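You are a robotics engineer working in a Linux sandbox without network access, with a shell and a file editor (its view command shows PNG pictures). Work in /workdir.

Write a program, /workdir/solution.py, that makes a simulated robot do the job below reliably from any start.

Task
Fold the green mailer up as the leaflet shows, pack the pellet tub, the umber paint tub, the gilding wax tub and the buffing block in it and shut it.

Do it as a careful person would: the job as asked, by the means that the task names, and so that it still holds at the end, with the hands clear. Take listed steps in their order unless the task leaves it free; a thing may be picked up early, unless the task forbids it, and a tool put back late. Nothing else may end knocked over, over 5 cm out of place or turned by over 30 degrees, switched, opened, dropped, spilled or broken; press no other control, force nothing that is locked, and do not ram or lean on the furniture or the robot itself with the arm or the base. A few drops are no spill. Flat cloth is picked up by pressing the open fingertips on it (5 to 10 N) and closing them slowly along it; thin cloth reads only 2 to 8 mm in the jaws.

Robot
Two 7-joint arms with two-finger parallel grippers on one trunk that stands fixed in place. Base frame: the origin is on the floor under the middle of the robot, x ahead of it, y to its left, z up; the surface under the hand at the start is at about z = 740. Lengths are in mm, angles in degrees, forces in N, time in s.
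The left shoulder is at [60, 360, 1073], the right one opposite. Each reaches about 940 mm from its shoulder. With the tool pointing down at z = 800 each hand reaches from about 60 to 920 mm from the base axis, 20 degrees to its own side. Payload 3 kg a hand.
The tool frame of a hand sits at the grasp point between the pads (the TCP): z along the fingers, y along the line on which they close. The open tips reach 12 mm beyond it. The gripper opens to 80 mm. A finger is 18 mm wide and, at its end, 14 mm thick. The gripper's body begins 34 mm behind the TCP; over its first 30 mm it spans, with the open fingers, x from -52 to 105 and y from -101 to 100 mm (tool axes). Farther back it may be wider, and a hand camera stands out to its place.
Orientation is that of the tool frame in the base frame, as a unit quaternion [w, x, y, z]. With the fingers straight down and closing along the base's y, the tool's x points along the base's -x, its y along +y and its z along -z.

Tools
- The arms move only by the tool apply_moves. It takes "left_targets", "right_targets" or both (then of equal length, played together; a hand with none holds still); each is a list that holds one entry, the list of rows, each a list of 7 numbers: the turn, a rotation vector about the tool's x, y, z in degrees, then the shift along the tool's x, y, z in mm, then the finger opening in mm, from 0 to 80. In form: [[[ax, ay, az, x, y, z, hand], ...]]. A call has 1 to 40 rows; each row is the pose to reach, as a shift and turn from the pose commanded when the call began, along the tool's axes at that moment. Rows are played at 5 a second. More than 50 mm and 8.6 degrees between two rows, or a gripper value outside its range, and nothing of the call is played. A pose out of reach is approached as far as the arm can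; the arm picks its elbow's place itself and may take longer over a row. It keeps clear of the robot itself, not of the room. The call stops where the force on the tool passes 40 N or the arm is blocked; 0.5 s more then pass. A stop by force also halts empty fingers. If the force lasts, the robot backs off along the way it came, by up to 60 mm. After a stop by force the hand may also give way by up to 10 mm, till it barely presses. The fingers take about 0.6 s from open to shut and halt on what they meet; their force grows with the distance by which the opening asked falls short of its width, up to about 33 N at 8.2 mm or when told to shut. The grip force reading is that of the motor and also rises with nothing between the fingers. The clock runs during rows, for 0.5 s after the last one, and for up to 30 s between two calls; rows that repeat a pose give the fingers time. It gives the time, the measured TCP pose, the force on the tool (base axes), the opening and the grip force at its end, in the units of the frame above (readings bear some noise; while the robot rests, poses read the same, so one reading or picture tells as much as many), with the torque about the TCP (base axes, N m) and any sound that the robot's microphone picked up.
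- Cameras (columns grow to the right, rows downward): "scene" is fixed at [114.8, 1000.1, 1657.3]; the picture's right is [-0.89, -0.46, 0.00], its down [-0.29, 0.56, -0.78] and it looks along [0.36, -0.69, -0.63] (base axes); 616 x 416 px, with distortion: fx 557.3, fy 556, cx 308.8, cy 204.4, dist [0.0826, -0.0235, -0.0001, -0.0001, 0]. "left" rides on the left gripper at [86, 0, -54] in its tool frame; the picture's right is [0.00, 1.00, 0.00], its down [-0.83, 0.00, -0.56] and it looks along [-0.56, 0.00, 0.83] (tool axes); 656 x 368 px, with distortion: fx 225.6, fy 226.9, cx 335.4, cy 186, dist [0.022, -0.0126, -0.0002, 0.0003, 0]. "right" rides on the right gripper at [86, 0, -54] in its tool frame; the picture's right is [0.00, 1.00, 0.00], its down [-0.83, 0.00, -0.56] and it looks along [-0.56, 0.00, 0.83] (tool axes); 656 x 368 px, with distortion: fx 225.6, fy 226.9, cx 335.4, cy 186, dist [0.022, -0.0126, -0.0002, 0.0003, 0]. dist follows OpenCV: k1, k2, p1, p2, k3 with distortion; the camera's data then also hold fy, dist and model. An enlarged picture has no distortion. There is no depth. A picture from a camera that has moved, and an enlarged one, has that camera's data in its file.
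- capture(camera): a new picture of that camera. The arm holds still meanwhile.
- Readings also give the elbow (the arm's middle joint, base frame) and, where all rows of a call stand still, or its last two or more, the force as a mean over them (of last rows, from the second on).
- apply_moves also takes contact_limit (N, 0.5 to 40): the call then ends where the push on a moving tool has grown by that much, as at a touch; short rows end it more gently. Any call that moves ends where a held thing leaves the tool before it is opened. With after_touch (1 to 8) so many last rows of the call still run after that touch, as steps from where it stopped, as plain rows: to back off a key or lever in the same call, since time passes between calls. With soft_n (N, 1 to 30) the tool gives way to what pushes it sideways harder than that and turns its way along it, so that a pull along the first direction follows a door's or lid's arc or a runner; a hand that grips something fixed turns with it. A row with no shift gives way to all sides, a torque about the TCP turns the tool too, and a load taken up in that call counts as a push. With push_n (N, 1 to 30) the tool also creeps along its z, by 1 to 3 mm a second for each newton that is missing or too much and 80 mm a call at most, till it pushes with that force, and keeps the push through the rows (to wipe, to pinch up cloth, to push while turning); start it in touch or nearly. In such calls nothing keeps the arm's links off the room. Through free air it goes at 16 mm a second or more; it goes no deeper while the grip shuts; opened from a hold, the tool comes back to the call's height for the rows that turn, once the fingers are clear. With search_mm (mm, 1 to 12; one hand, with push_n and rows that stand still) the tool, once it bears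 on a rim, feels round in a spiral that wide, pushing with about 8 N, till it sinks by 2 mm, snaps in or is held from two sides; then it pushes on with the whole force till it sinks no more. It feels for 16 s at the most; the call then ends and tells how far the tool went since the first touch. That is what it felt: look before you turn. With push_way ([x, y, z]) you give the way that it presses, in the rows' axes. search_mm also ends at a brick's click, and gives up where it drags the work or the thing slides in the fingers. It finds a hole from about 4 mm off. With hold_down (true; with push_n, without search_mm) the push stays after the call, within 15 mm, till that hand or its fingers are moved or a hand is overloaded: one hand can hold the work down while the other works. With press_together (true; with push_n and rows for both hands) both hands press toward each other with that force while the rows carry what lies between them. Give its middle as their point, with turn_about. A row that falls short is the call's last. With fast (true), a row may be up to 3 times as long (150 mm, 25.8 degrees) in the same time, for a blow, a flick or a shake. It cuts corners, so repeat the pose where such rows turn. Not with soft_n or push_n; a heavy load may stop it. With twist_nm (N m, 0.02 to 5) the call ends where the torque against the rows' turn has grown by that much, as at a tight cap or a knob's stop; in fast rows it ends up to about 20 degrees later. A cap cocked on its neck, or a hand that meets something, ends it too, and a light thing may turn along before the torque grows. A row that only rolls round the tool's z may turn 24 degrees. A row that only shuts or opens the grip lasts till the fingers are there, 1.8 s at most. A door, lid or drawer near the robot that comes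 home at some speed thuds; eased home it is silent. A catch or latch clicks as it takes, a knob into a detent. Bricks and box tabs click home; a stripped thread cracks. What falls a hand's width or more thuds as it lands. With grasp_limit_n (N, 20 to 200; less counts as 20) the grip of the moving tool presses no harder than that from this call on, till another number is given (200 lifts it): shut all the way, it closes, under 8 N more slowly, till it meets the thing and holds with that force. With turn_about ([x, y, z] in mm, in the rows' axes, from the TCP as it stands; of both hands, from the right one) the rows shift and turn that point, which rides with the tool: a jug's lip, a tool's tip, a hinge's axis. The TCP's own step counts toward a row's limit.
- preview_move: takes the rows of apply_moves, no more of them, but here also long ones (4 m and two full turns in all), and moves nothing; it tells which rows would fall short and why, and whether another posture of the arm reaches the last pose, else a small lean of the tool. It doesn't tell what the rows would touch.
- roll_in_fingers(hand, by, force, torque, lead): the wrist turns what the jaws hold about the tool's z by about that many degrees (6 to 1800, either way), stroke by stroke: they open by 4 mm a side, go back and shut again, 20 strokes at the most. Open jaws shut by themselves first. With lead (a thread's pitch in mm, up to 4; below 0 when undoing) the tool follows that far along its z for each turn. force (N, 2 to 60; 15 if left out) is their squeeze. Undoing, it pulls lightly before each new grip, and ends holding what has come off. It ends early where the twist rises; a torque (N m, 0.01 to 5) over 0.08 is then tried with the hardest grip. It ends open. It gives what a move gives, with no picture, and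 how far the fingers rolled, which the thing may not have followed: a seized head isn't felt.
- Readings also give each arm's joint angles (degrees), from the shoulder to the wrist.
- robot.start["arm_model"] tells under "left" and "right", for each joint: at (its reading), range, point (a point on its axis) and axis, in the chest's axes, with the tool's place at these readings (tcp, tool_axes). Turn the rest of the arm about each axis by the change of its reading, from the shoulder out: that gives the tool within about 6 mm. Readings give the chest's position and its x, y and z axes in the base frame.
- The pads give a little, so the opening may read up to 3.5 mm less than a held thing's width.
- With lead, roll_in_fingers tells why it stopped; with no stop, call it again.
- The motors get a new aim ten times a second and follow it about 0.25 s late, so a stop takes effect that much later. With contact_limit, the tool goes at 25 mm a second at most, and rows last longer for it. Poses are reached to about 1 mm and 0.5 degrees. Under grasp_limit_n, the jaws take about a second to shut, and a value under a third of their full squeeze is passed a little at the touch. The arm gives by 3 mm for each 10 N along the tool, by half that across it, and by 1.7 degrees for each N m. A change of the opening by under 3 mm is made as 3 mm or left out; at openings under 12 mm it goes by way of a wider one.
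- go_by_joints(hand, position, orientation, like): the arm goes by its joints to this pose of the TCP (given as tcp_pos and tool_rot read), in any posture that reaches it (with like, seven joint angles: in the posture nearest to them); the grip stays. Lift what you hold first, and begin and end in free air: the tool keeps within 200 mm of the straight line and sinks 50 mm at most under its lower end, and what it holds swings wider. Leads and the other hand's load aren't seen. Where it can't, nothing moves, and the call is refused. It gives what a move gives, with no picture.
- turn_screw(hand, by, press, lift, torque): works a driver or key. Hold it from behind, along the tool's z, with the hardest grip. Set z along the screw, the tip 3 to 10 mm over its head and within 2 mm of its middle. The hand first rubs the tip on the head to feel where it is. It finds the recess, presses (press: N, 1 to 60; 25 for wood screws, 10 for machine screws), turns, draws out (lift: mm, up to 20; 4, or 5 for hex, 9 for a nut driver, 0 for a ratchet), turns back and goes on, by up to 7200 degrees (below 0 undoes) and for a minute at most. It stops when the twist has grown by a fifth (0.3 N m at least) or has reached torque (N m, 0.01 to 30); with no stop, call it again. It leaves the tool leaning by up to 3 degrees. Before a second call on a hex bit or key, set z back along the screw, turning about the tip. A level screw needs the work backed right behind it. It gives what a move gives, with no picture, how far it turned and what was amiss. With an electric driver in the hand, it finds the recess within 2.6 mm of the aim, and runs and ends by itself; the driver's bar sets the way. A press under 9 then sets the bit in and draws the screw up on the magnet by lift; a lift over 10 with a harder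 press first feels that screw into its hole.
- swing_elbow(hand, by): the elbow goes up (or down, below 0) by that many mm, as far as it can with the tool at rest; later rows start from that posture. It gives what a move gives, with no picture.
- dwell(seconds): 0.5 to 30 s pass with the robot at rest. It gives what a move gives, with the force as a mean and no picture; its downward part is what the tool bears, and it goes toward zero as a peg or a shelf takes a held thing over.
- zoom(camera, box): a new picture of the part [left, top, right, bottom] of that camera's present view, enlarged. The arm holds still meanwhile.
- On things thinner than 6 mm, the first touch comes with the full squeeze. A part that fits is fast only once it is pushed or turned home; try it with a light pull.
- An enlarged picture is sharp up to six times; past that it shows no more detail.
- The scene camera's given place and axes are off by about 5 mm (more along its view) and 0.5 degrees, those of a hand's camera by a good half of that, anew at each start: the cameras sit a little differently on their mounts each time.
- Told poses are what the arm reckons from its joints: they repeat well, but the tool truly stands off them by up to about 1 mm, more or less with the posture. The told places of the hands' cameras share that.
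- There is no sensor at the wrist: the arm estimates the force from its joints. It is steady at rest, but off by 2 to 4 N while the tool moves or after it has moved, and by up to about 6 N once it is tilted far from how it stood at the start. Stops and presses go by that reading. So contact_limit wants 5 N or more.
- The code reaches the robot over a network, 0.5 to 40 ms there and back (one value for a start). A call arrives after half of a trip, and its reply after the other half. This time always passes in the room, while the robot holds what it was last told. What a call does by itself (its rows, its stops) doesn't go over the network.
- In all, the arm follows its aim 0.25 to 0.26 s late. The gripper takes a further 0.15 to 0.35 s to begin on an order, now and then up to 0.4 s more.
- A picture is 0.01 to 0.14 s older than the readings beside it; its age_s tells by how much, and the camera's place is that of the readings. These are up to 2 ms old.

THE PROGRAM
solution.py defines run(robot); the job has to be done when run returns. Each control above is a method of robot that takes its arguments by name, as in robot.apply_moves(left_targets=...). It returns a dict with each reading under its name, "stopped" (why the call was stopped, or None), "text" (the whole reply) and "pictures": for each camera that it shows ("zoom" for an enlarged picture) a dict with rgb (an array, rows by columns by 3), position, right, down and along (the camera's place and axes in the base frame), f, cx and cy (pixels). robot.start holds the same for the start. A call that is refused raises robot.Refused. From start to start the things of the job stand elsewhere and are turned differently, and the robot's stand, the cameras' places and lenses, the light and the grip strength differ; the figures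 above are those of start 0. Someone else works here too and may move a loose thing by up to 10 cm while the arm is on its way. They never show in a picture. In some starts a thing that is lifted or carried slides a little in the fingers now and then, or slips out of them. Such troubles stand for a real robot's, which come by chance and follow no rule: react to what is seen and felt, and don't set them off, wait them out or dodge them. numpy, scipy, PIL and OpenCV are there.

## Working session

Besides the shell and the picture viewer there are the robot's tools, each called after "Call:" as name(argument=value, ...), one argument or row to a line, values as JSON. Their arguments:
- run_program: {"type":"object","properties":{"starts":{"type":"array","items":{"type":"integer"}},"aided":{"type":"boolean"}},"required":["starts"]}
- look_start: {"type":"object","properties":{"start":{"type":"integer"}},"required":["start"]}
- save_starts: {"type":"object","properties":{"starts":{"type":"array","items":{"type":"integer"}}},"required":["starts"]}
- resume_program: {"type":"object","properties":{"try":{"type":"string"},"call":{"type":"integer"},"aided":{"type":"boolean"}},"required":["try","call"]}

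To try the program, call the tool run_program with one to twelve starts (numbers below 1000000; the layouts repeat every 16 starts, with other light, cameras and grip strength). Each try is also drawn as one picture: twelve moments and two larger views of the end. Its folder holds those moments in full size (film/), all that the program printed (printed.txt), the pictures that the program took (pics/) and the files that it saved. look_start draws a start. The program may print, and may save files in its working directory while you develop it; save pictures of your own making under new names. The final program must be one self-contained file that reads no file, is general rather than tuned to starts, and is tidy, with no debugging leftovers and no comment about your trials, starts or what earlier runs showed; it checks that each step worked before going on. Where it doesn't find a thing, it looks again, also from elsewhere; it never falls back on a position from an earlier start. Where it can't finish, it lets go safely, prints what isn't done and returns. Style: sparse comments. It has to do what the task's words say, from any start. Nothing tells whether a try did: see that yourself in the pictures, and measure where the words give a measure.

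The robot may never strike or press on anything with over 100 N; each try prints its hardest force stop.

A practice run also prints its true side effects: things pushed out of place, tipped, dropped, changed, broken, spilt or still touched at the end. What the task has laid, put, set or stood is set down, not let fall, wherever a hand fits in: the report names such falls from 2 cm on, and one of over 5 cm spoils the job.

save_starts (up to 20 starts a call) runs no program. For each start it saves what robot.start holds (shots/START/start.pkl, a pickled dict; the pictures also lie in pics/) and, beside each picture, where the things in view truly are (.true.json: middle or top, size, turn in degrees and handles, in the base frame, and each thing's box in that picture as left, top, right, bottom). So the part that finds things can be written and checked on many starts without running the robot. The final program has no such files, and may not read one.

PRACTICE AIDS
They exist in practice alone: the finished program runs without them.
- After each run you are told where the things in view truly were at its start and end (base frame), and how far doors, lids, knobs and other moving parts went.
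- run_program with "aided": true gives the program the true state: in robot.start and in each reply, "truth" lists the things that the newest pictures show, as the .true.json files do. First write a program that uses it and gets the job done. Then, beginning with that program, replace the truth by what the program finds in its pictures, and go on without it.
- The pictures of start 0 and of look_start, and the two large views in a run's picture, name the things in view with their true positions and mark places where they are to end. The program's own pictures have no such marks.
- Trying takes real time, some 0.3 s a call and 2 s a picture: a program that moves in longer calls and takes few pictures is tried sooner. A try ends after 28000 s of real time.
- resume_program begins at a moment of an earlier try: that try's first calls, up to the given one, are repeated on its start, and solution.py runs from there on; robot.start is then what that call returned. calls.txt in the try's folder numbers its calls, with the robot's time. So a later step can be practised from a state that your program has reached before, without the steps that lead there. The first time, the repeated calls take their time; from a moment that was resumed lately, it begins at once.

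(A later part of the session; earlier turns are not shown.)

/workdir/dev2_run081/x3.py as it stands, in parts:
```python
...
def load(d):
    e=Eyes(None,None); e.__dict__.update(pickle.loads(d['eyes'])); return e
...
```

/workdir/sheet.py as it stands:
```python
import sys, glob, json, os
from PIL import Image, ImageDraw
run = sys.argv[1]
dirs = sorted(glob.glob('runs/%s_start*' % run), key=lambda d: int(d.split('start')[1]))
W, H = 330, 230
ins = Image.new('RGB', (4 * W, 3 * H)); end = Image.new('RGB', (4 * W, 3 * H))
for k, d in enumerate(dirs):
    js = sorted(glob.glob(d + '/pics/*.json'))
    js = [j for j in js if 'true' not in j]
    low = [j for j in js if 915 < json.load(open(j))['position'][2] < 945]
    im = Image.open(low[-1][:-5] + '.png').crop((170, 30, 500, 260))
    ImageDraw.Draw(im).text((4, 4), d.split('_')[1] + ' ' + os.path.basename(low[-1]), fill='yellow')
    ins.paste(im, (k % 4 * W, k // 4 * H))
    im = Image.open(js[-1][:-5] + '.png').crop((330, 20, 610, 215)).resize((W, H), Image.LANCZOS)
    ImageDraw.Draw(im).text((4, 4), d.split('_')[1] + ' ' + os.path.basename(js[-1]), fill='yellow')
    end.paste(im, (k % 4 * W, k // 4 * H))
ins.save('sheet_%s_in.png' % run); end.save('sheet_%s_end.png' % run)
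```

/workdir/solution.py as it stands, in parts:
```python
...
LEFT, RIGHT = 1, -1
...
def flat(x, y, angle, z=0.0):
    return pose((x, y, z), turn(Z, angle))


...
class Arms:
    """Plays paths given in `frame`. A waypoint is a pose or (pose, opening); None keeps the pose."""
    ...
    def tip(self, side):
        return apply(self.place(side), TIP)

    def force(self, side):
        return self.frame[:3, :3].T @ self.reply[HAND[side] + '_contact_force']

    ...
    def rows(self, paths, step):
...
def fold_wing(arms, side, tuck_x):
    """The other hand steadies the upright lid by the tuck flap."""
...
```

```bash
cd /workdir && python3 sheet.py 085; ls shots | head -40
```

```text
0
1
10
11
12
13
14
15
2
3
4
5
6
7
8
9
```

View /workdir/sheet_085_in.png

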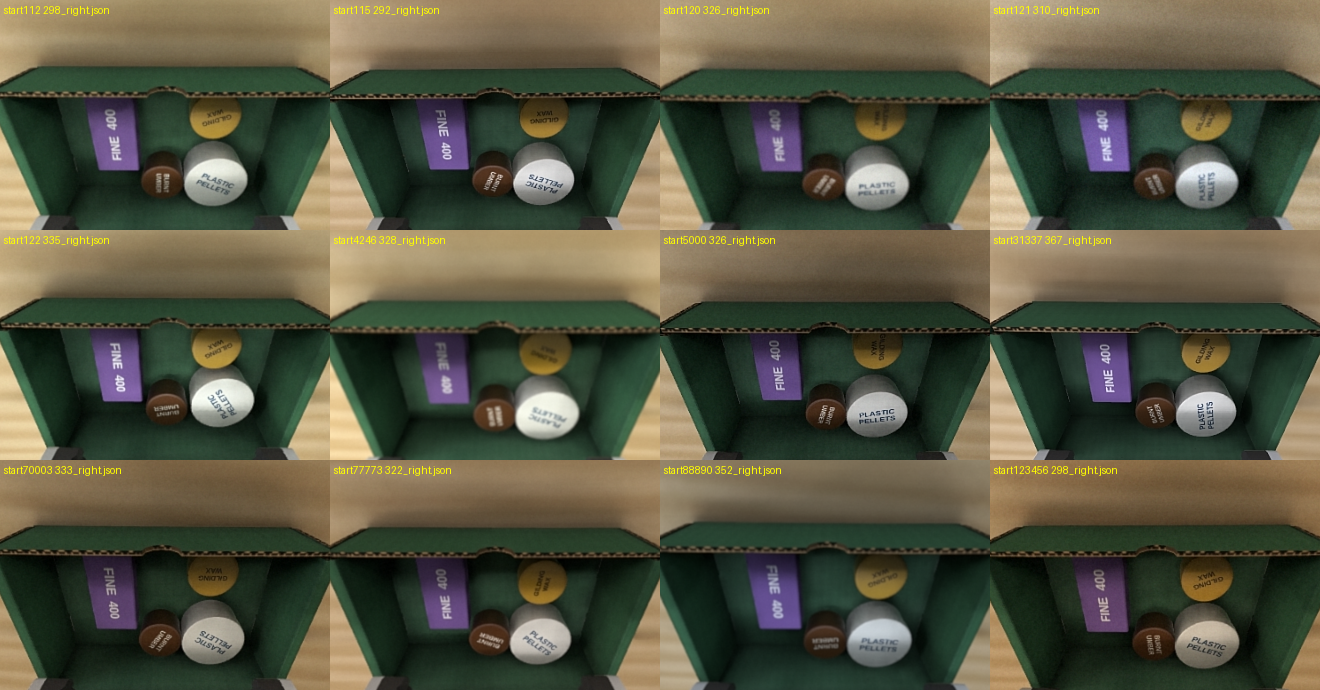

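View /workdir/runs/085_start115/film.png

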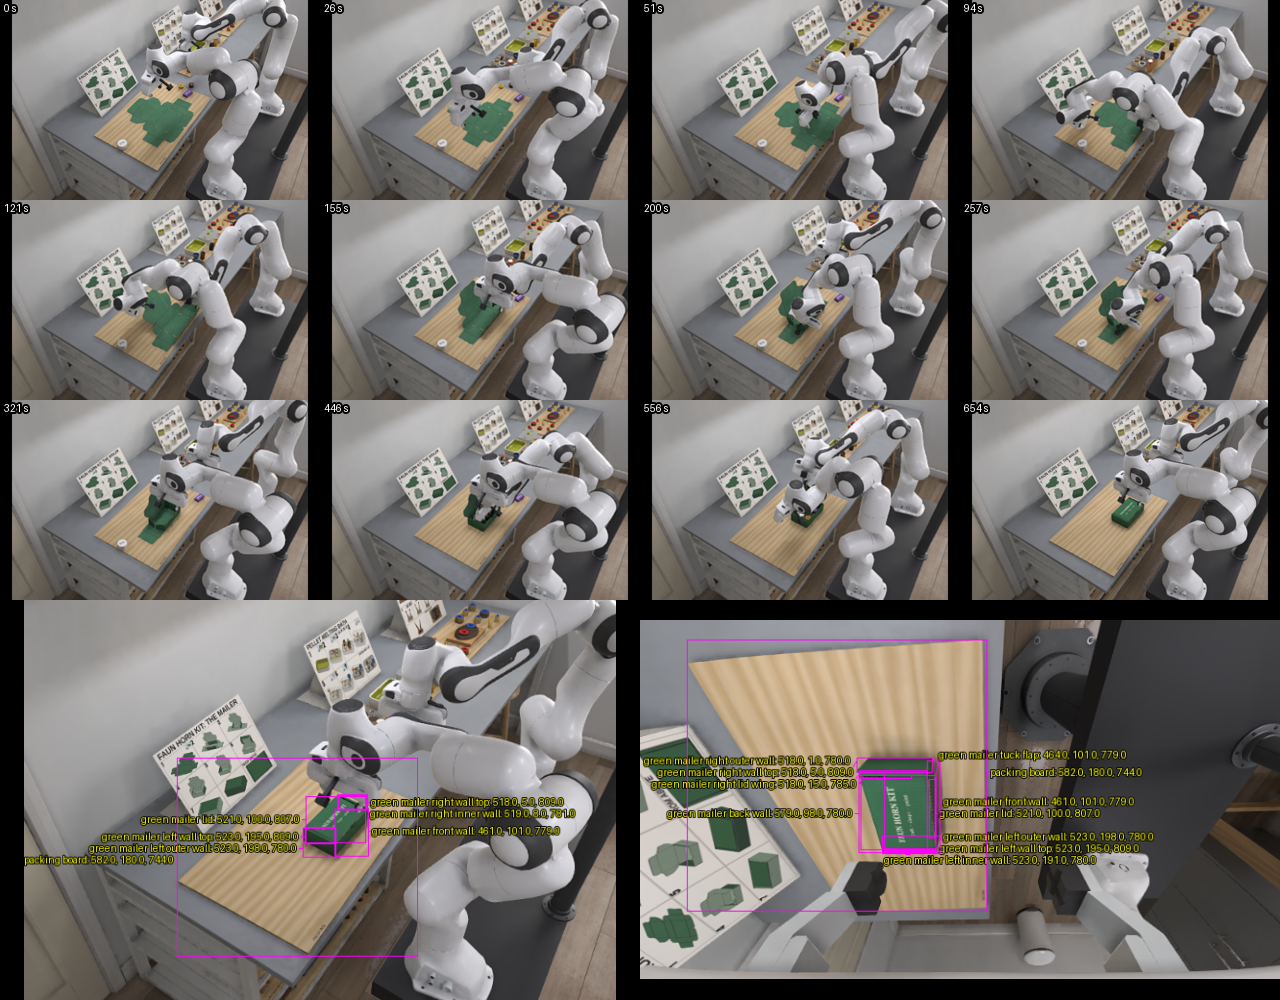

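```bash
cd /workdir && cat > boardtrack.py <<'EOF'
import sys, glob, json, os, re
import numpy as np, cv2
from PIL import Image, ImageDraw
d = sys.argv[1]; lo, hi = int(sys.argv[2]), int(sys.argv[3])
xs = np.arange(850, 300, -2.5); ys = np.arange(620, -330, -2.5)
G = np.stack(np.meshgrid(ys, xs), -1)
P = np.dstack([G[..., 1], G[..., 0], np.full(G.shape[:2], 749.0)])
tiles = []
for j in sorted(glob.glob(d + '/pics/*.json')):
    n = int(os.path.basename(j)[:3])
    if not lo <= n <= hi or 'scene' in j: continue
    c = json.load(open(j))
    if len(sys.argv) > 4 and sys.argv[4] not in os.path.basename(j): continue
    R = np.array([c['right'], c['down'], c['along']])
    q = (P - c['position']) @ R.T
    z = np.maximum(q[..., 2], 5)
    x, y = q[..., 0] / z, q[..., 1] / z
    r2 = np.minimum(x * x + y * y, 3.2); k = 1 + c['dist'][0] * r2 + c['dist'][1] * r2 ** 2
    u, v = c['f'] * x * k + c['cx'], c['fy'] * y * k + c['cy']
    im = cv2.remap(np.array(Image.open(j[:-5] + '.png').convert('RGB')), np.float32(u), np.float32(v), cv2.INTER_LINEAR)
    im = Image.fromarray(im); dr = ImageDraw.Draw(im)
    for yy in (489, -211):
        dr.line([((620 - yy) / 2.5, 0), ((620 - yy) / 2.5, im.size[1])], fill='red')
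    dr.text((3, 3), os.path.basename(j), fill='yellow')
    tiles.append(im)
w, h = tiles[0].size
s = Image.new('RGB', (4 * w, (len(tiles) + 3) // 4 * h))
for k, t in enumerate(tiles): s.paste(t, (k % 4 * w, k // 4 * h))
s.save('board.png'); print(s.size, len(tiles))
EOF
python3 boardtrack.py runs/085_start115 100 300 right; grep -n capture runs/085_start115/calls.txt | sed -n 20,60p | tr '\n' ';'
```

```text
(1520, 1320) 22
79:79 157.3 s capture;80:80 157.4 s capture;93:93 196.6 s capture;94:94 196.6 s capture;107:107 235.2 s capture;108:108 235.2 s capture;125:125 274.2 s capture;126:126 274.2 s capture;129:129 283.9 s capture;131:131 286.0 s capture;133:133 287.9 s capture;149:149 322.5 s capture;150:150 322.5 s capture;167:167 361.7 s capture;168:168 361.7 s capture;184:184 394.8 s capture;185:185 394.8 s capture;187:187 397.8 s capture;188:188 397.9 s capture;190:190 401.0 s capture;191:191 401.1 s capture;193:193 405.3 s capture;204:204 425.5 s capture;206:206 428.5 s capture;207:207 428.5 s capture;209:209 432.8 s capture;220:220 452.5 s capture;222:222 455.5 s capture;223:223 455.5 s capture;225:225 459.8 s capture;235:235 475.6 s capture;237:237 478.6 s capture;238:238 478.6 s capture;240:240 481.3 s capture;250:250 497.9 s capture;252:252 501.0 s capture;253:253 501.0 s capture;259:259 511.0 s capture;260:260 511.0 s capture;270:270 537.5 s capture;271:271 537.6 s capture;
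```

View /workdir/board.png

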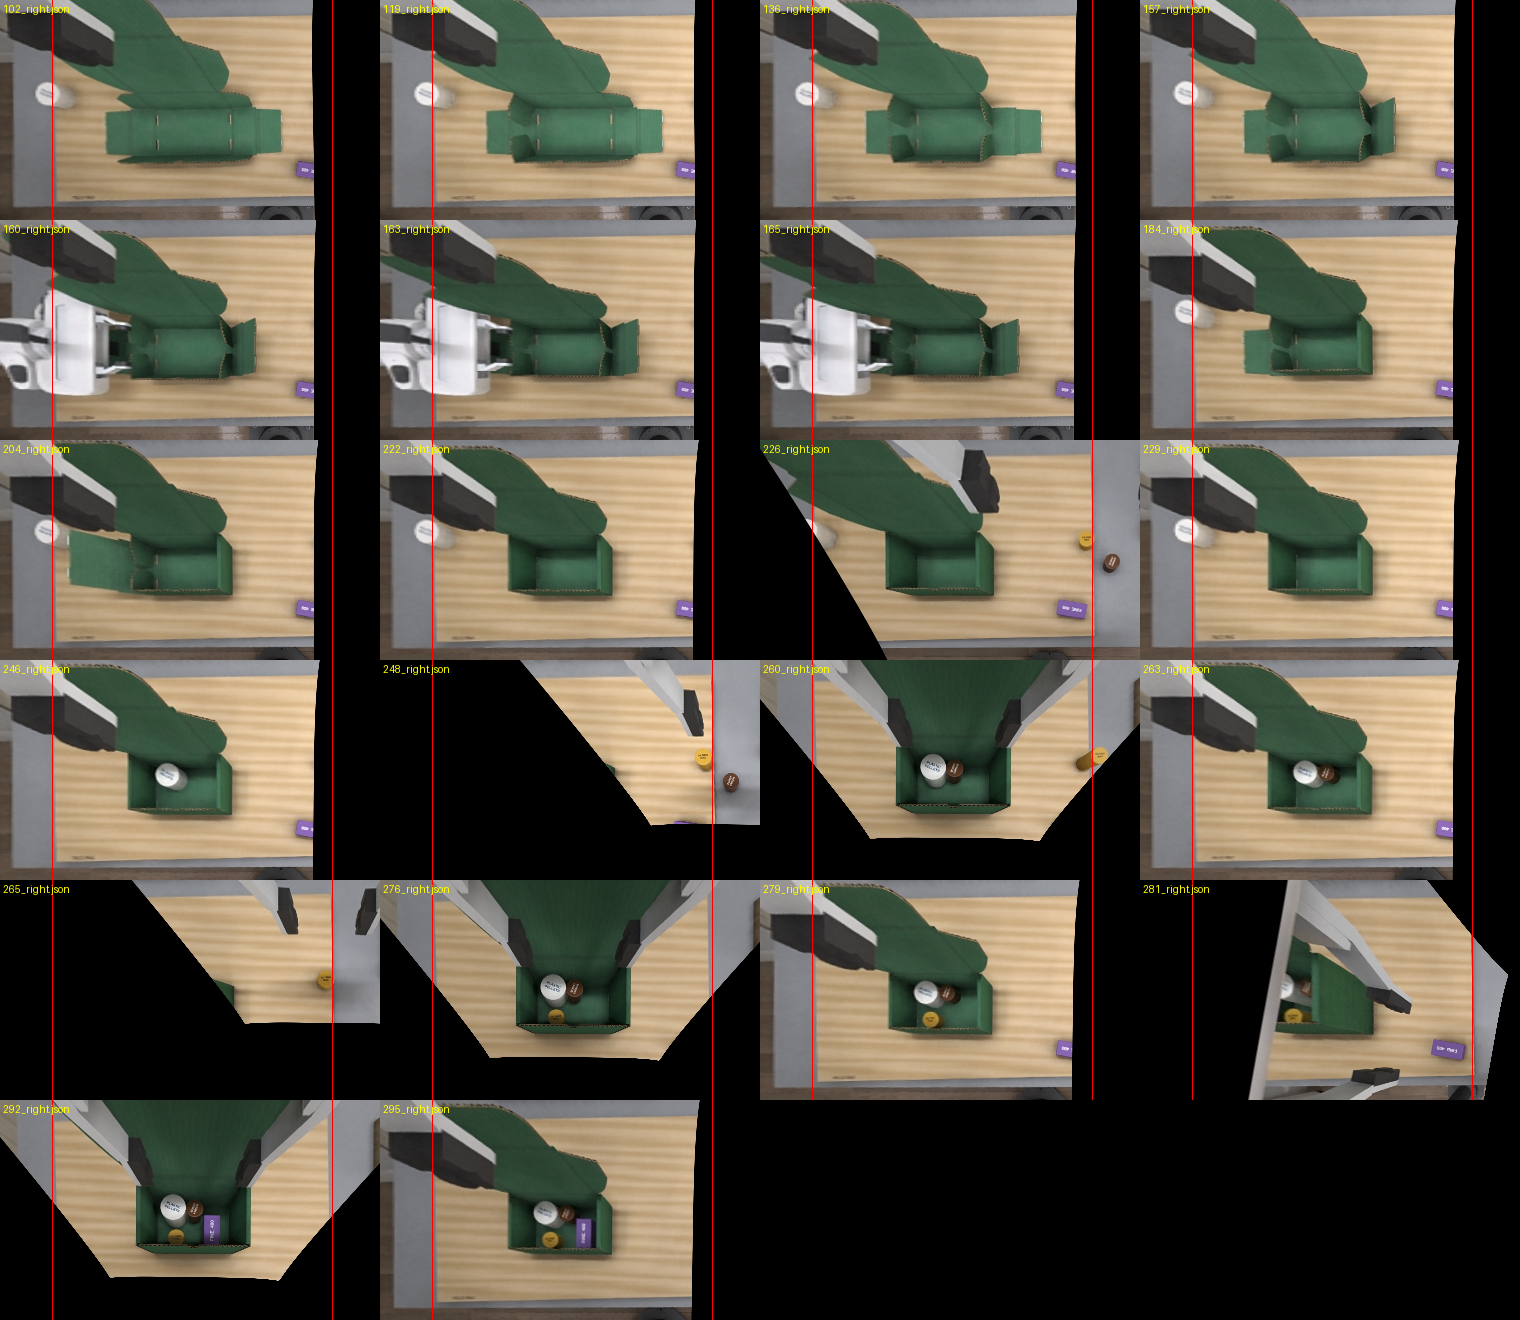

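```bash
cd /workdir && python3 boardtrack.py runs/085_start115 294 400 ; sed -n 250,316p runs/085_start115/calls.txt | tr '\n' ';'
```

```text
(1520, 660) 12
250 497.9 s capture;251 500.9 s apply_moves;252 501.0 s capture;253 501.0 s capture;254 505.0 s apply_moves;255 506.4 s apply_moves;256 507.9 s apply_moves;257 508.8 s apply_moves;258 511.0 s apply_moves;259 511.0 s capture;260 511.0 s capture;261 514.7 s apply_moves;262 517.4 s apply_moves;263 521.4 s apply_moves;264 527.9 s dwell;265 529.6 s apply_moves;266 531.7 s apply_moves;267 532.6 s apply_moves;268 535.4 s apply_moves;269 537.5 s go_by_joints;270 537.5 s capture;271 537.6 s capture;272 541.1 s apply_moves;273 543.8 s apply_moves;274 547.7 s apply_moves;275 554.2 s dwell;276 556.0 s apply_moves;277 557.9 s apply_moves;278 558.8 s apply_moves;279 561.5 s apply_moves;280 563.2 s go_by_joints;281 563.2 s capture;282 563.2 s capture;283 571.3 s apply_moves;284 573.0 s apply_moves;285 576.4 s apply_moves;286 578.5 s apply_moves;287 582.0 s dwell;288 582.9 s apply_moves;289 585.0 s apply_moves;290 586.4 s apply_moves;291 588.9 s apply_moves;292 595.4 s dwell;293 598.3 s apply_moves;294 601.8 s apply_moves;295 604.6 s apply_moves;296 609.1 s dwell;297 612.0 s apply_moves;298 617.9 s apply_moves;299 620.8 s apply_moves;300 620.8 s capture;301 620.9 s capture;302 625.3 s apply_moves;303 627.8 s apply_moves;304 631.5 s apply_moves;305 633.7 s apply_moves;306 635.8 s apply_moves;307 636.9 s apply_moves;308 637.9 s apply_moves;309 638.8 s apply_moves;310 639.7 s apply_moves;311 644.2 s dwell;312 646.7 s apply_moves;313 649.6 s apply_moves;314 654.2 s go_by_joints;315 654.3 s capture;316 654.3 s capture;
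```

View /workdir/board.png

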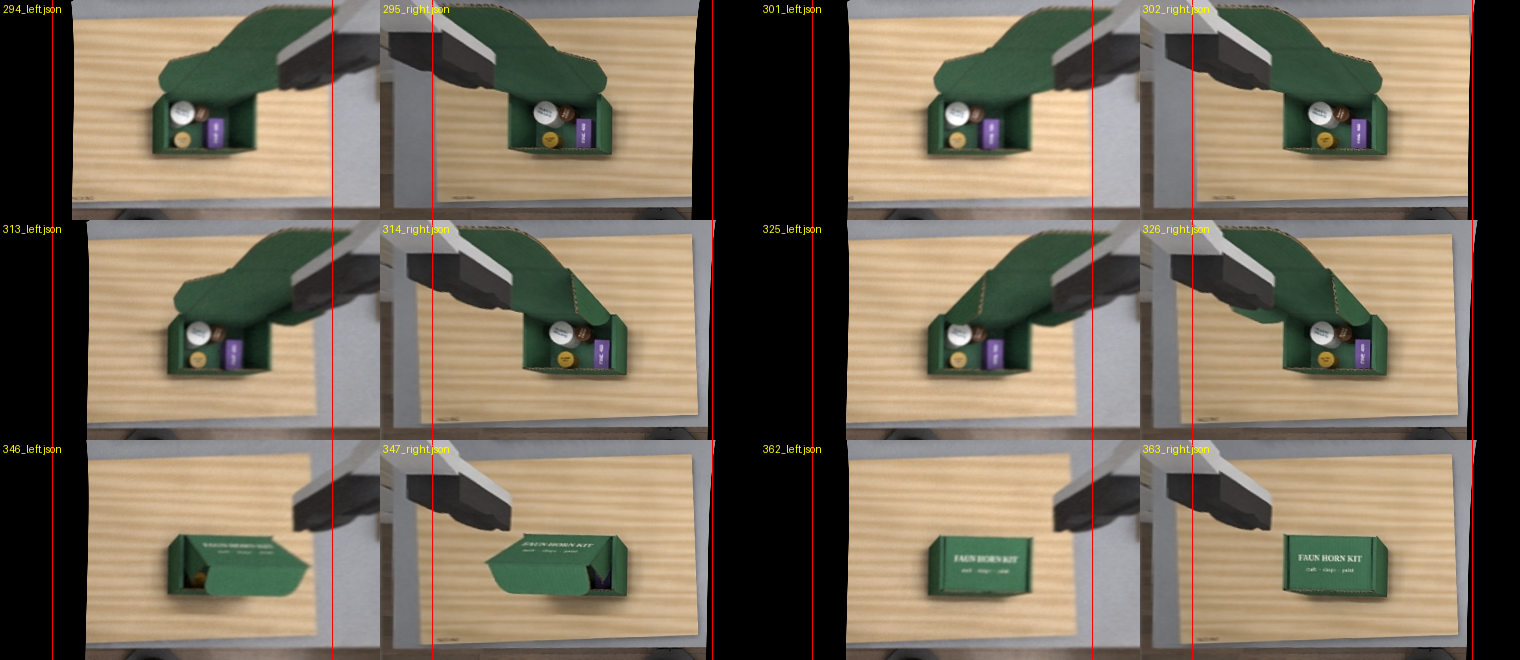

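```bash
cd /workdir && cp solution.py solution_final.py && md5sum solution_final.py && python3 - <<'EOF'
import json, glob
for s in range(16):
    for f in glob.glob('shots/%d/pics/*.true.json' % s):
        t = json.load(open(f))
        t = t if isinstance(t, list) else t.get('things', t)
        b = [x for x in t if 'packing board' in json.dumps(x)]
        if b:
            print(s, json.dumps(b[0])[:140]); break
EOF
cat solution_final.py > solution.py && cat >> solution.py <<'EOF'


def run(robot):
    arms = Arms(robot)
    arms.frame = flat(521, 100, -1.4, 749)
    send = arms.send

    def tell(tag):
        r = robot.capture(camera='scene')
        board = [t for t in r.get('truth', []) if 'packing board' in str(t)]
        print(tag, r['time_s'], str(board)[:90], 'L', arms.tip(LEFT).round(), arms.force(LEFT).round(1), 'R',
              arms.tip(RIGHT).round(), arms.force(RIGHT).round(1), 'elbows', arms.reply['left_elbow'], arms.reply['right_elbow'])

    def play(rows, sides, **options):
        for k in range(0, len(rows), 5):
            Arms.play(arms, rows[k:k + 5], sides, **options)
            tell('rows')

    arms.play = play
    tell('start')
    fold_wing(arms, RIGHT, 62)
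EOF
```

```text
78e51d290af213973f69837582d37e60  solution_final.py
1 {"name": "packing board", "centre": [580.0, 191.0, 744.0], "size": [700.0, 460.0, 9.0], "yaw": -91.0, "tilt": 0, "foot_top_z": [740.0, 749.0
3 {"name": "packing board", "centre": [583.0, 139.0, 744.0], "size": [700.0, 460.0, 9.0], "yaw": -89.0, "tilt": 0, "foot_top_z": [740.0, 749.0
4 {"name": "packing board", "centre": [641.0, 73.0, 744.0], "size": [700.0, 460.0, 9.0], "yaw": -90.0, "tilt": 0, "foot_top_z": [740.0, 749.0]
5 {"name": "packing board", "centre": [687.0, 20.0, 744.0], "size": [700.0, 460.0, 9.0], "yaw": -89.0, "tilt": 0, "foot_top_z": [740.0, 749.0]
6 {"name": "packing board", "centre": [530.0, -25.0, 744.0], "size": [700.0, 460.0, 9.0], "yaw": -90.0, "tilt": 0, "foot_top_z": [740.0, 749.0
7 {"name": "packing board", "centre": [636.0, 123.0, 744.0], "size": [700.0, 460.0, 9.0], "yaw": -91.0, "tilt": 0, "foot_top_z": [740.0, 749.0
8 {"name": "packing board", "centre": [580.0, 75.0, 744.0], "size": [700.0, 460.0, 9.0], "yaw": -90.0, "tilt": 0, "foot_top_z": [740.0, 749.0]
9 {"name": "packing board", "centre": [639.0, 166.0, 744.0], "size": [700.0, 460.0, 9.0], "yaw": -89.0, "tilt": 0, "foot_top_z": [740.0, 749.0
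11 {"name": "packing board", "centre": [676.0, -20.0, 744.0], "size": [700.0, 460.0, 9.0], "yaw": -90.0, "tilt": 0, "foot_top_z": [740.0, 749.0
13 {"name": "packing board", "centre": [548.0, 51.0, 744.0], "size": [700.0, 460.0, 9.0], "yaw": -90.0, "tilt": 0, "foot_top_z": [740.0, 749.0]
```

Call:
resume_program(
  try="085_start115",
  call=260,
  aided=true,
)

```text
start 115: the program crashed; ended at 511 s after 1 calls; force stops 0; side effects: none; picture: runs/086_start115/film.png
truly, at the start (base frame, mm): green mailer middle [491.0, 137.0, 750.0], turned -89.0 degrees; pellet tub middle [607.0, 459.0, 764.0], turned -111.0 degrees; green mailer inside top [495.0, 137.0, 752.0], turned -89.0 degrees; umber paint tub middle [540.0, -255.0, 753.0], turned -24.0 degrees; gilding wax tub middle [592.0, -193.0, 760.0], turned -87.0 degrees; buffing block middle [513.0, -152.0, 760.0], turned 80.0 degrees; dial thermometer middle [638.0, -405.0, 801.0], turned -90.0 degrees; green mailer left back ear middle [575.0, 260.0, 750.0], turned to 0.0 degrees (shut 90.0, open 0.0); green mailer left outer wall middle [489.0, 265.0, 750.0], turned to 0.0 degrees (shut 90.0, open 0.0); green mailer left wall top middle [488.0, 297.0, 750.0], turned to -0.0 degrees (shut 90.0, open 0.0); green mailer back wall middle [579.0, 139.0, 750.0], turned to -0.0 degrees (shut 90.0, open 0.0); green mailer left inner wall middle [487.0, 329.0, 750.0], turned to -0.0 degrees (shut 90.0, open 0.0); packing board middle [583.0, 139.0, 744.0], turned -89.0 degrees; green mailer left front ear middle [402.0, 256.0, 750.0], turned to -0.0 degrees (shut 90.0, open 0.0); green mailer left lid wing middle [665.0, 249.0, 750.0], turned to 0.0 degrees (shut 90.0, open 0.0);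 green mailer front wall middle [403.0, 135.0, 750.0], turned to 0.0 degrees (shut 90.0, open 0.0)
truly, at the end (base frame, mm): green mailer middle [525.0, 101.0, 750.0], turned -91.0 degrees; pellet tub middle [555.0, 144.0, 767.0], turned -111.0 degrees; green mailer inside top [529.0, 101.0, 752.0], turned -91.0 degrees; umber paint tub middle [556.0, 98.0, 765.0], turned -22.0 degrees; gilding wax tub middle [495.0, 139.0, 763.0], turned -87.0 degrees; buffing block middle [510.0, 59.0, 763.0], turned -1.0 degrees; green mailer tuck flap middle [586.0, 100.0, 949.0], turned to 0.1 degrees (shut 90.0, open 0.0); green mailer left lid wing middle [586.0, 208.0, 867.0], turned to 1.0 degrees (shut 90.0, open 0.0); green mailer right lid wing middle [583.0, -8.0, 867.0], turned to 0.7 degrees (shut 90.0, open 0.0); green mailer left wall top middle [526.0, 196.0, 809.0], turned to 80.5 degrees (shut 90.0, open 0.0); green mailer right wall top middle [523.0, 6.0, 809.0], turned to 81.2 degrees (shut 90.0, open 0.0); green mailer left front ear middle [493.0, 196.0, 778.0], turned to 89.5 degrees (shut 90.0, open 0.0); green mailer right front ear middle [490.0, 6.0, 778.0], turned to 89.5 degrees (shut 90.0, open 0.0); green mailer lid middle [585.0, 100.0, 866.0], turned to -0.4 degrees (shut 90.0, open 0.0); green mailer left outer wall middle [526.0, 199.0, 780.0], turned to 89.6 degrees (shut 90.0, open 0.0); green mailer left inner wall middle [526.0, 192.0, 781.0], turned to 98.7 degrees (shut 90.0, open 0.0)
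truly, parts that move: green mailer left back ear turns from 90 (shut) to 0 (open) degrees: 0 at the start, -1.3 to 138.9 on the way, 89.5 at the end; green mailer left outer wall turns from 90 (shut) to 0 (open) degrees: 0 at the start, -0.6 to 90.4 on the way, 89.6 at the end; green mailer left wall top turns from 90 (shut) to 0 (open) degrees: -0 at the start, -0 to 99.4 on the way, 80.5 at the end; green mailer back wall turns from 90 (shut) to 0 (open) degrees: -0 at the start, -0.4 to 89.7 on the way, 89.5 at the end; green mailer left inner wall turns from 90 (shut) to 0 (open) degrees: -0 at the start, -0 to 107.4 on the way, 98.7 at the end; green mailer left front ear turns from 90 (shut) to 0 (open) degrees: -0 at the start, -0 to 139.7 on the way, 89.5 at the end; green mailer left lid wing turns from 90 (shut) to 0 (open) degrees: 0 at the start, 0 to 1.1 on the way, 1 at the end; green mailer front wall turns from 90 (shut) to 0 (open) degrees: 0 at the start, 0 to 126.7 on the way, 90 at the end
Traceback (most recent call last):
  File "solution.py", line 1525, in run
    tell('start')
    ~~~~^^^^^^^^^
  File "solution.py", line 1516, in tell
    print(tag, r['time_s'], str(board)[:90], 'L', arms.tip(LEFT).round(), arms.force(LEFT).round(1), 'R',
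               ~^^^^^^^^^^
KeyError: 'time_s'
```

```bash
cd /workdir && sed -i "s/r\['time_s'\]/arms.reply.get('time_s')/; s/flat(521, 100, -1.4, 749)/flat(524.5, 101, -1, 749)/; s/fold_wing(arms, RIGHT, 62)/fold_wing(arms, RIGHT, 61.5)/" solution.py && tail -22 solution.py
```

```text
        print('The mailer is folded, packed and shut.')


def run(robot):
    arms = Arms(robot)
    arms.frame = flat(524.5, 101, -1, 749)
    send = arms.send

    def tell(tag):
        r = robot.capture(camera='scene')
        board = [t for t in r.get('truth', []) if 'packing board' in str(t)]
        print(tag, arms.reply.get('time_s'), str(board)[:90], 'L', arms.tip(LEFT).round(), arms.force(LEFT).round(1), 'R',
              arms.tip(RIGHT).round(), arms.force(RIGHT).round(1), 'elbows', arms.reply['left_elbow'], arms.reply['right_elbow'])

    def play(rows, sides, **options):
        for k in range(0, len(rows), 5):
            Arms.play(arms, rows[k:k + 5], sides, **options)
            tell('rows')

    arms.play = play
    tell('start')
    fold_wing(arms, RIGHT, 61.5)
```

Call:
resume_program(
  try="085_start115",
  call=260,
  aided=true,
)

```text
start 115: the program ran to its end; ended at 537 s after 30 calls; force stops 0; side effects: none; picture: runs/087_start115/film.png
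truly, at the start (base frame, mm): green mailer middle [491.0, 137.0, 750.0], turned -89.0 degrees; pellet tub middle [607.0, 459.0, 764.0], turned -111.0 degrees; green mailer inside top [495.0, 137.0, 752.0], turned -89.0 degrees; umber paint tub middle [540.0, -255.0, 753.0], turned -24.0 degrees; gilding wax tub middle [592.0, -193.0, 760.0], turned -87.0 degrees; buffing block middle [513.0, -152.0, 760.0], turned 80.0 degrees; dial thermometer middle [638.0, -405.0, 801.0], turned -90.0 degrees; green mailer left back ear middle [575.0, 260.0, 750.0], turned to 0.0 degrees (shut 90.0, open 0.0); green mailer left outer wall middle [489.0, 265.0, 750.0], turned to 0.0 degrees (shut 90.0, open 0.0); green mailer left wall top middle [488.0, 297.0, 750.0], turned to -0.0 degrees (shut 90.0, open 0.0); green mailer back wall middle [579.0, 139.0, 750.0], turned to -0.0 degrees (shut 90.0, open 0.0); green mailer left inner wall middle [487.0, 329.0, 750.0], turned to -0.0 degrees (shut 90.0, open 0.0); packing board middle [583.0, 139.0, 744.0], turned -89.0 degrees; green mailer left front ear middle [402.0, 256.0, 750.0], turned to -0.0 degrees (shut 90.0, open 0.0); green mailer left lid wing middle [665.0, 249.0, 750.0], turned to 0.0 degrees (shut 90.0, open 0.0); green mailer front wall middle [403.0, 135.0, 750.0], turned to 0.0 degrees (shut 90.0, open 0.0)
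truly, at the end (base frame, mm): green mailer middle [527.0, 101.0, 750.0], turned -91.0 degrees; pellet tub middle [558.0, 144.0, 767.0], turned -113.0 degrees; green mailer inside top [531.0, 101.0, 752.0], turned -91.0 degrees; umber paint tub middle [558.0, 98.0, 765.0], turned -24.0 degrees; gilding wax tub middle [497.0, 140.0, 763.0], turned -88.0 degrees; buffing block middle [510.0, 60.0, 763.0], turned -3.0 degrees; green mailer tuck flap middle [585.0, 101.0, 949.0], turned to -0.4 degrees (shut 90.0, open 0.0); green mailer right lid wing middle [563.0, 15.0, 867.0], turned to 94.3 degrees (shut 90.0, open 0.0); green mailer right wall top middle [525.0, 6.0, 809.0], turned to 81.2 degrees (shut 90.0, open 0.0); green mailer left lid wing middle [587.0, 209.0, 867.0], turned to 1.0 degrees (shut 90.0, open 0.0); green mailer right outer wall middle [525.0, 3.0, 780.0], turned to 89.6 degrees (shut 90.0, open 0.0); green mailer lid middle [585.0, 101.0, 866.0], turned to 0.6 degrees (shut 90.0, open 0.0); green mailer right inner wall middle [526.0, 10.0, 781.0], turned to 98.0 degrees (shut 90.0, open 0.0); green mailer left wall top middle [528.0, 197.0, 809.0], turned to 80.5 degrees (shut 90.0, open 0.0); green mailer back wall middle [586.0, 101.0, 780.0], turned to 89.9 degrees (shut 90.0, open 0.0); green mailer front wall middle [468.0, 102.0, 779.0], turned to 90.0 degrees (shut 90.0, open 0.0)
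truly, parts that move: green mailer left back ear turns from 90 (shut) to 0 (open) degrees: 0 at the start, 0 to 0 on the way, 0 at the end; green mailer left outer wall turns from 90 (shut) to 0 (open) degrees: 0 at the start, 0 to 89.6 on the way, 89.6 at the end; green mailer left wall top turns from 90 (shut) to 0 (open) degrees: -0 at the start, -0 to 80.5 on the way, 80.5 at the end; green mailer back wall turns from 90 (shut) to 0 (open) degrees: -0 at the start, -0 to 89.9 on the way, 89.9 at the end; green mailer left inner wall turns from 90 (shut) to 0 (open) degrees: -0 at the start, -0 to 98.7 on the way, 98.7 at the end; green mailer left front ear turns from 90 (shut) to 0 (open) degrees: -0 at the start, -0 to -0 on the way, -0 at the end; green mailer left lid wing turns from 90 (shut) to 0 (open) degrees: 0 at the start, 0 to 1 on the way, 1 at the end; green mailer front wall turns from 90 (shut) to 0 (open) degrees: 0 at the start, 0 to 90 on the way, 90 at the end
start 511.0 [] L [-130.  179.  330.] [ 0.4 -0.7 -0.1] R [-130. -182.  331.] [-0.4 -0.  -0.5] elbows [-57.0, 414.0, 1372.8] [55.2, -405.3, 1395.9]
rows 512.6 [] L [ 29.  72. 272.] [-0.3 -1.   1. ] R [-130. -181.  331.] [-1.2 -0.2  2.2] elbows [127.2, 343.2, 1392.2] [55.9, -404.9, 1395.9]
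rows 514.6 [{'name': 'packing board', 'centre': [583.0, 139.0, 744.0], 'size': [700.0, 460.0, 9.0], ' L [ 60.  51. 201.] [ 0.5 -1.4  0.7] R [-130. -181.  331.] [-1.6  0.7  0.6] elbows [182.1, 312.1, 1371.9] [55.9, -404.9, 1395.9]
rows 516.0 [{'name': 'packing board', 'centre': [583.0, 139.0, 744.0], 'size': [700.0, 460.0, 9.0], ' L [ 60.  51. 201.] [ 0.5 -1.4  0.7] R [-130. -181.  331.] [-1.6  0.7  0.6] elbows [182.1, 312.1, 1371.9] [55.9, -404.9, 1395.9]
rows 517.5 [] L [ 60.  50. 201.] [ 0.4 -2.   1.7] R [  -3. -210.  188.] [-0.3  2.   2.1] elbows [182.1, 312.1, 1371.9] [138.9, -313.0, 1386.9]
rows 519.1 [] L [ 60.  51. 201.] [ 0.7 -1.2  1.6] R [ 113. -196.  129.] [-0.4  0.5  0. ] elbows [182.1, 312.1, 1371.9] [227.9, -243.0, 1328.0]
rows 519.8 [] L [ 60.  50. 201.] [0.4 0.1 0.7] R [ 113. -156.  129.] [ 2.3 -2.1  1.5] elbows [182.1, 312.1, 1371.9] [229.0, -227.1, 1319.1]
rows 521.4 [] L [ 60.  50. 201.] [-1.4 -0.4  0.6] R [  70. -167.  130.] [ 1.1 -0.8  2.2] elbows [183.1, 311.9, 1372.1] [196.0, -225.1, 1337.9]
rows 522.9 [] L [ 60.  51. 201.] [-0.1  0.2  0.8] R [  23. -147.  130.] [-0.6 -1.9  2.7] elbows [182.2, 312.0, 1372.0] [149.1, -195.0, 1340.2]
rows 524.4 [] L [ 60.  51. 201.] [0.5 0.7 0.9] R [  30. -110.  129.] [-0.2 -0.8 -0.5] elbows [182.2, 312.0, 1372.0] [151.9, -176.0, 1327.1]
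rows 525.4 [] L [ 60.  51. 201.] [1.2 0.1 0.9] R [  37. -102.  129.] [-0.3 -1.4  0.9] elbows [182.2, 312.0, 1372.0] [156.0, -172.0, 1322.0]
rows 533.5 [] L [ 60.  50. 201.] [ 0.3 -1.8  0.8] R [  19. -188.  142.] [0.2 0.5 1.1] elbows [182.0, 311.1, 1372.0] [151.0, -234.0, 1359.9]
rows 534.3 [] L [ 60.  51. 201.] [ 0.  -1.5  0.5] R [  13. -204.  149.] [-0.5  1.5 -0.2] elbows [182.0, 312.0, 1372.0] [146.0, -251.1, 1368.0]
rows 536.2 [] L [ 60.  51. 201.] [-0.2 -1.8  0.4] R [  13. -205.  149.] [-0.8  1.6 -0.4] elbows [182.0, 312.0, 1372.0] [146.0, -251.1, 1368.0]
rows 537.2 [] L [ 60.  51. 266.] [ 1.  -1.  -0.6] R [  13. -205.  149.] [-0.7  1.7  0.9] elbows [155.1, 328.0, 1384.0] [146.0, -251.1, 1368.0]
```

```bash
cd /workdir && cp solution_final.py solution.py && md5sum solution.py && python3 - <<'EOF'
import glob, os
from PIL import Image, ImageDraw
fs = sorted(glob.glob('runs/087_start115/pics/*scene.png'))
print(len(fs), [os.path.basename(f) for f in fs])
fs = fs[-15:]
W, H = 300, 203
s = Image.new('RGB', (5 * W, 3 * H))
for k, f in enumerate(fs):
    im = Image.open(f).convert('RGB').resize((W, H), Image.LANCZOS)
    ImageDraw.Draw(im).text((3, 3), os.path.basename(f), fill='yellow')
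    s.paste(im, (k % 5 * W, k // 5 * H))
s.save('board.png')
EOF
```

```text
78e51d290af213973f69837582d37e60  solution.py
15 ['305_scene.png', '307_scene.png', '309_scene.png', '311_scene.png', '313_scene.png', '315_scene.png', '317_scene.png', '319_scene.png', '321_scene.png', '323_scene.png', '325_scene.png', '328_scene.png', '330_scene.png', '332_scene.png', '334_scene.png']
```

View /workdir/board.png

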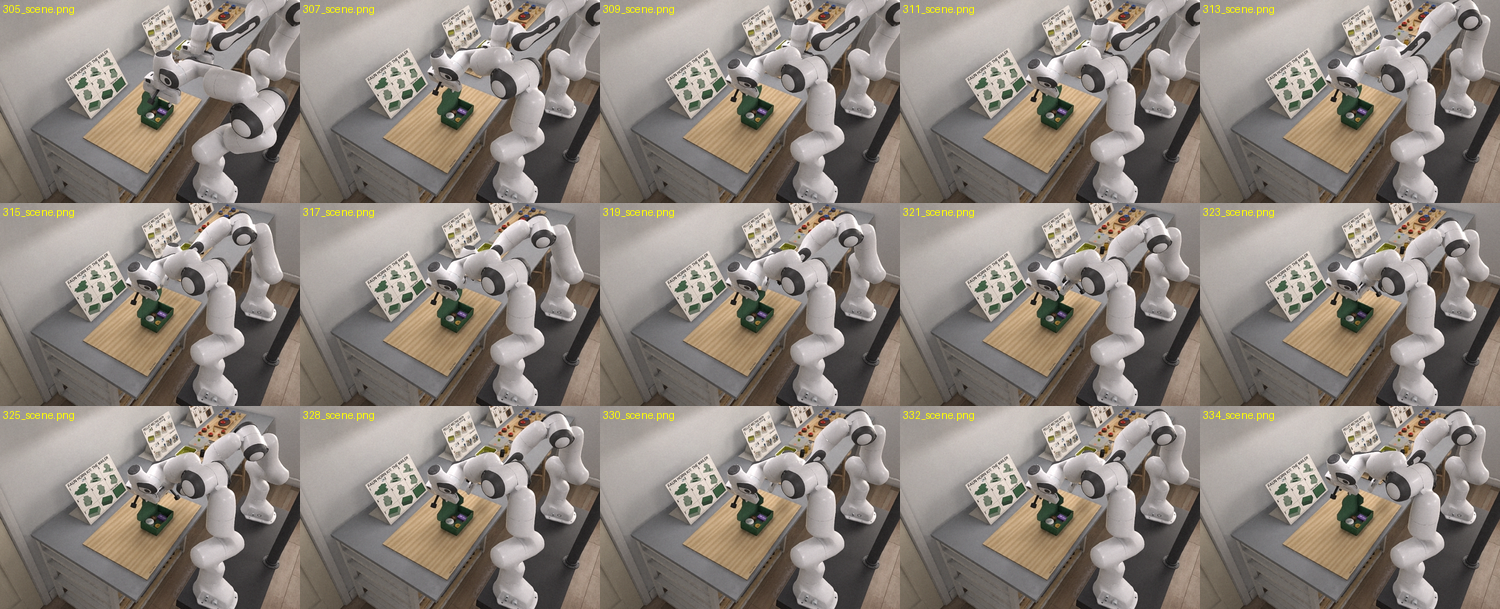

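```bash
cd /workdir && cat > solution.py <<'EOF'
def run(robot):
    s = robot.start
    print({k: v for k, v in s.items() if k.startswith(('left', 'right', 'time'))})
    for camera in ('scene', 'right'):
        r = robot.capture(camera=camera)
        print(camera, [(t['name'], t.get('centre')) for t in r.get('truth', []) if t['name'] in ('packing board', 'green mailer')])
EOF
```

```text
(no output)
```

Call:
resume_program(
  try="085_start115",
  call=268,
  aided=true,
)

```text
start 115: the program ran to its end; ended at 535 s after 2 calls; force stops 0; side effects: none; picture: runs/088_start115/film.png
truly, at the start (base frame, mm): green mailer middle [491.0, 137.0, 750.0], turned -89.0 degrees; pellet tub middle [607.0, 459.0, 764.0], turned -111.0 degrees; green mailer inside top [495.0, 137.0, 752.0], turned -89.0 degrees; umber paint tub middle [540.0, -255.0, 753.0], turned -24.0 degrees; gilding wax tub middle [592.0, -193.0, 760.0], turned -87.0 degrees; buffing block middle [513.0, -152.0, 760.0], turned 80.0 degrees; dial thermometer middle [638.0, -405.0, 801.0], turned -90.0 degrees; green mailer left back ear middle [575.0, 260.0, 750.0], turned to 0.0 degrees (shut 90.0, open 0.0); green mailer left outer wall middle [489.0, 265.0, 750.0], turned to 0.0 degrees (shut 90.0, open 0.0); green mailer left wall top middle [488.0, 297.0, 750.0], turned to -0.0 degrees (shut 90.0, open 0.0); green mailer back wall middle [579.0, 139.0, 750.0], turned to -0.0 degrees (shut 90.0, open 0.0); green mailer left inner wall middle [487.0, 329.0, 750.0], turned to -0.0 degrees (shut 90.0, open 0.0); packing board middle [583.0, 139.0, 744.0], turned -89.0 degrees; green mailer left front ear middle [402.0, 256.0, 750.0], turned to -0.0 degrees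 (shut 90.0, open 0.0); green mailer left lid wing middle [665.0, 249.0, 750.0], turned to 0.0 degrees (shut 90.0, open 0.0); green mailer front wall middle [403.0, 135.0, 750.0], turned to 0.0 degrees (shut 90.0, open 0.0)
truly, at the end (base frame, mm): green mailer middle [525.0, 101.0, 750.0], turned -91.0 degrees; pellet tub middle [556.0, 142.0, 767.0], turned -112.0 degrees; green mailer inside top [529.0, 101.0, 752.0], turned -91.0 degrees; umber paint tub middle [558.0, 95.0, 765.0], turned -23.0 degrees; gilding wax tub middle [496.0, 138.0, 763.0], turned -87.0 degrees; buffing block middle [508.0, 53.0, 763.0], turned -2.0 degrees; green mailer right lid wing middle [561.0, 16.0, 867.0], turned to 95.1 degrees (shut 90.0, open 0.0); green mailer tuck flap middle [584.0, 100.0, 949.0], turned to -0.2 degrees (shut 90.0, open 0.0); green mailer left lid wing middle [585.0, 209.0, 867.0], turned to 1.0 degrees (shut 90.0, open 0.0); green mailer left wall top middle [526.0, 197.0, 809.0], turned to 80.5 degrees (shut 90.0, open 0.0); green mailer right wall top middle [523.0, 6.0, 809.0], turned to 81.2 degrees (shut 90.0, open 0.0); green mailer lid middle [584.0, 100.0, 866.0], turned to -0.2 degrees (shut 90.0, open 0.0); green mailer left outer wall middle [526.0, 200.0, 780.0], turned to 89.6 degrees (shut 90.0, open 0.0); green mailer left inner wall middle [526.0, 193.0, 781.0], turned to 98.7 degrees (shut 90.0, open 0.0); green mailer right outer wall middle [523.0, 3.0, 780.0], turned to 89.6 degrees (shut 90.0, open 0.0); green mailer right inner wall middle [523.0, 10.0, 781.0], turned to 98.0 degrees (shut 90.0, open 0.0)
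truly, parts that move: green mailer left back ear turns from 90 (shut) to 0 (open) degrees: 0 at the start, 0 to 0 on the way, 0 at the end; green mailer left outer wall turns from 90 (shut) to 0 (open) degrees: 0 at the start, 0 to 89.6 on the way, 89.6 at the end; green mailer left wall top turns from 90 (shut) to 0 (open) degrees: -0 at the start, -0 to 80.5 on the way, 80.5 at the end; green mailer back wall turns from 90 (shut) to 0 (open) degrees: -0 at the start, -0 to 90 on the way, 89.9 at the end; green mailer left inner wall turns from 90 (shut) to 0 (open) degrees: -0 at the start, -0 to 98.7 on the way, 98.7 at the end; green mailer left front ear turns from 90 (shut) to 0 (open) degrees: -0 at the start, -0 to -0 on the way, -0 at the end; green mailer left lid wing turns from 90 (shut) to 0 (open) degrees: 0 at the start, 0 to 1 on the way, 1 at the end; green mailer front wall turns from 90 (shut) to 0 (open) degrees: 0 at the start, 0 to 90 on the way, 90 at the end
{'time_s': 535.4, 'left_tcp_pos': [396.4, 283.1, 1090.3], 'left_tool_rot': [0.0, 0.713, 0.701, -0.002], 'left_contact_force': [-0.3, -1.1, 0.7], 'left_torque': [0.18, -0.05, -0.12], 'left_grip_width': 80.0, 'left_grip_force': 0.0, 'left_joint angles': [21.0, -38.1, -7.3, 151.0, -4.7, 66.9, -73.9], 'left_elbow': [-58.0, 416.0, 1371.8], 'right_tcp_pos': [390.8, -77.3, 1091.3], 'right_tool_rot': [0.001, -0.702, 0.713, 0.001], 'right_contact_force': [0.8, -0.1, -0.1], 'right_torque': [0.29, 0.12, -0.17], 'right_grip_width': 80.0, 'right_grip_force': 0.1, 'right_joint angles': [90.8, -29.6, -44.9, 136.3, -22.2, 67.2, -30.3], 'right_elbow': [120.2, -465.3, 1376.9], "left joints allow a turn about the tool's z of": [190.0, -250.0], "right joints allow a turn about the tool's z of": [160.0, -210.0]}
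scene [('green mailer', [525.0, 101.0, 750.0])]
right [('green mailer', [525.0, 101.0, 750.0])]
```

```bash
cd /workdir && cp solution_final.py solution.py && python3 - <<'EOF'
import glob, os
from PIL import Image, ImageDraw
a = sorted(glob.glob('runs/087_start115/pics/*scene.png'))[0]
b = sorted(glob.glob('runs/088_start115/pics/*scene.png'))[-1]
s = Image.new('RGB', (1232, 416))
for k, f in enumerate((a, b)):
    im = Image.open(f).convert('RGB'); ImageDraw.Draw(im).text((3, 3), f, fill='yellow'); s.paste(im, (616 * k, 0))
s.save('board.png')
EOF
```

```text
(no output)
```

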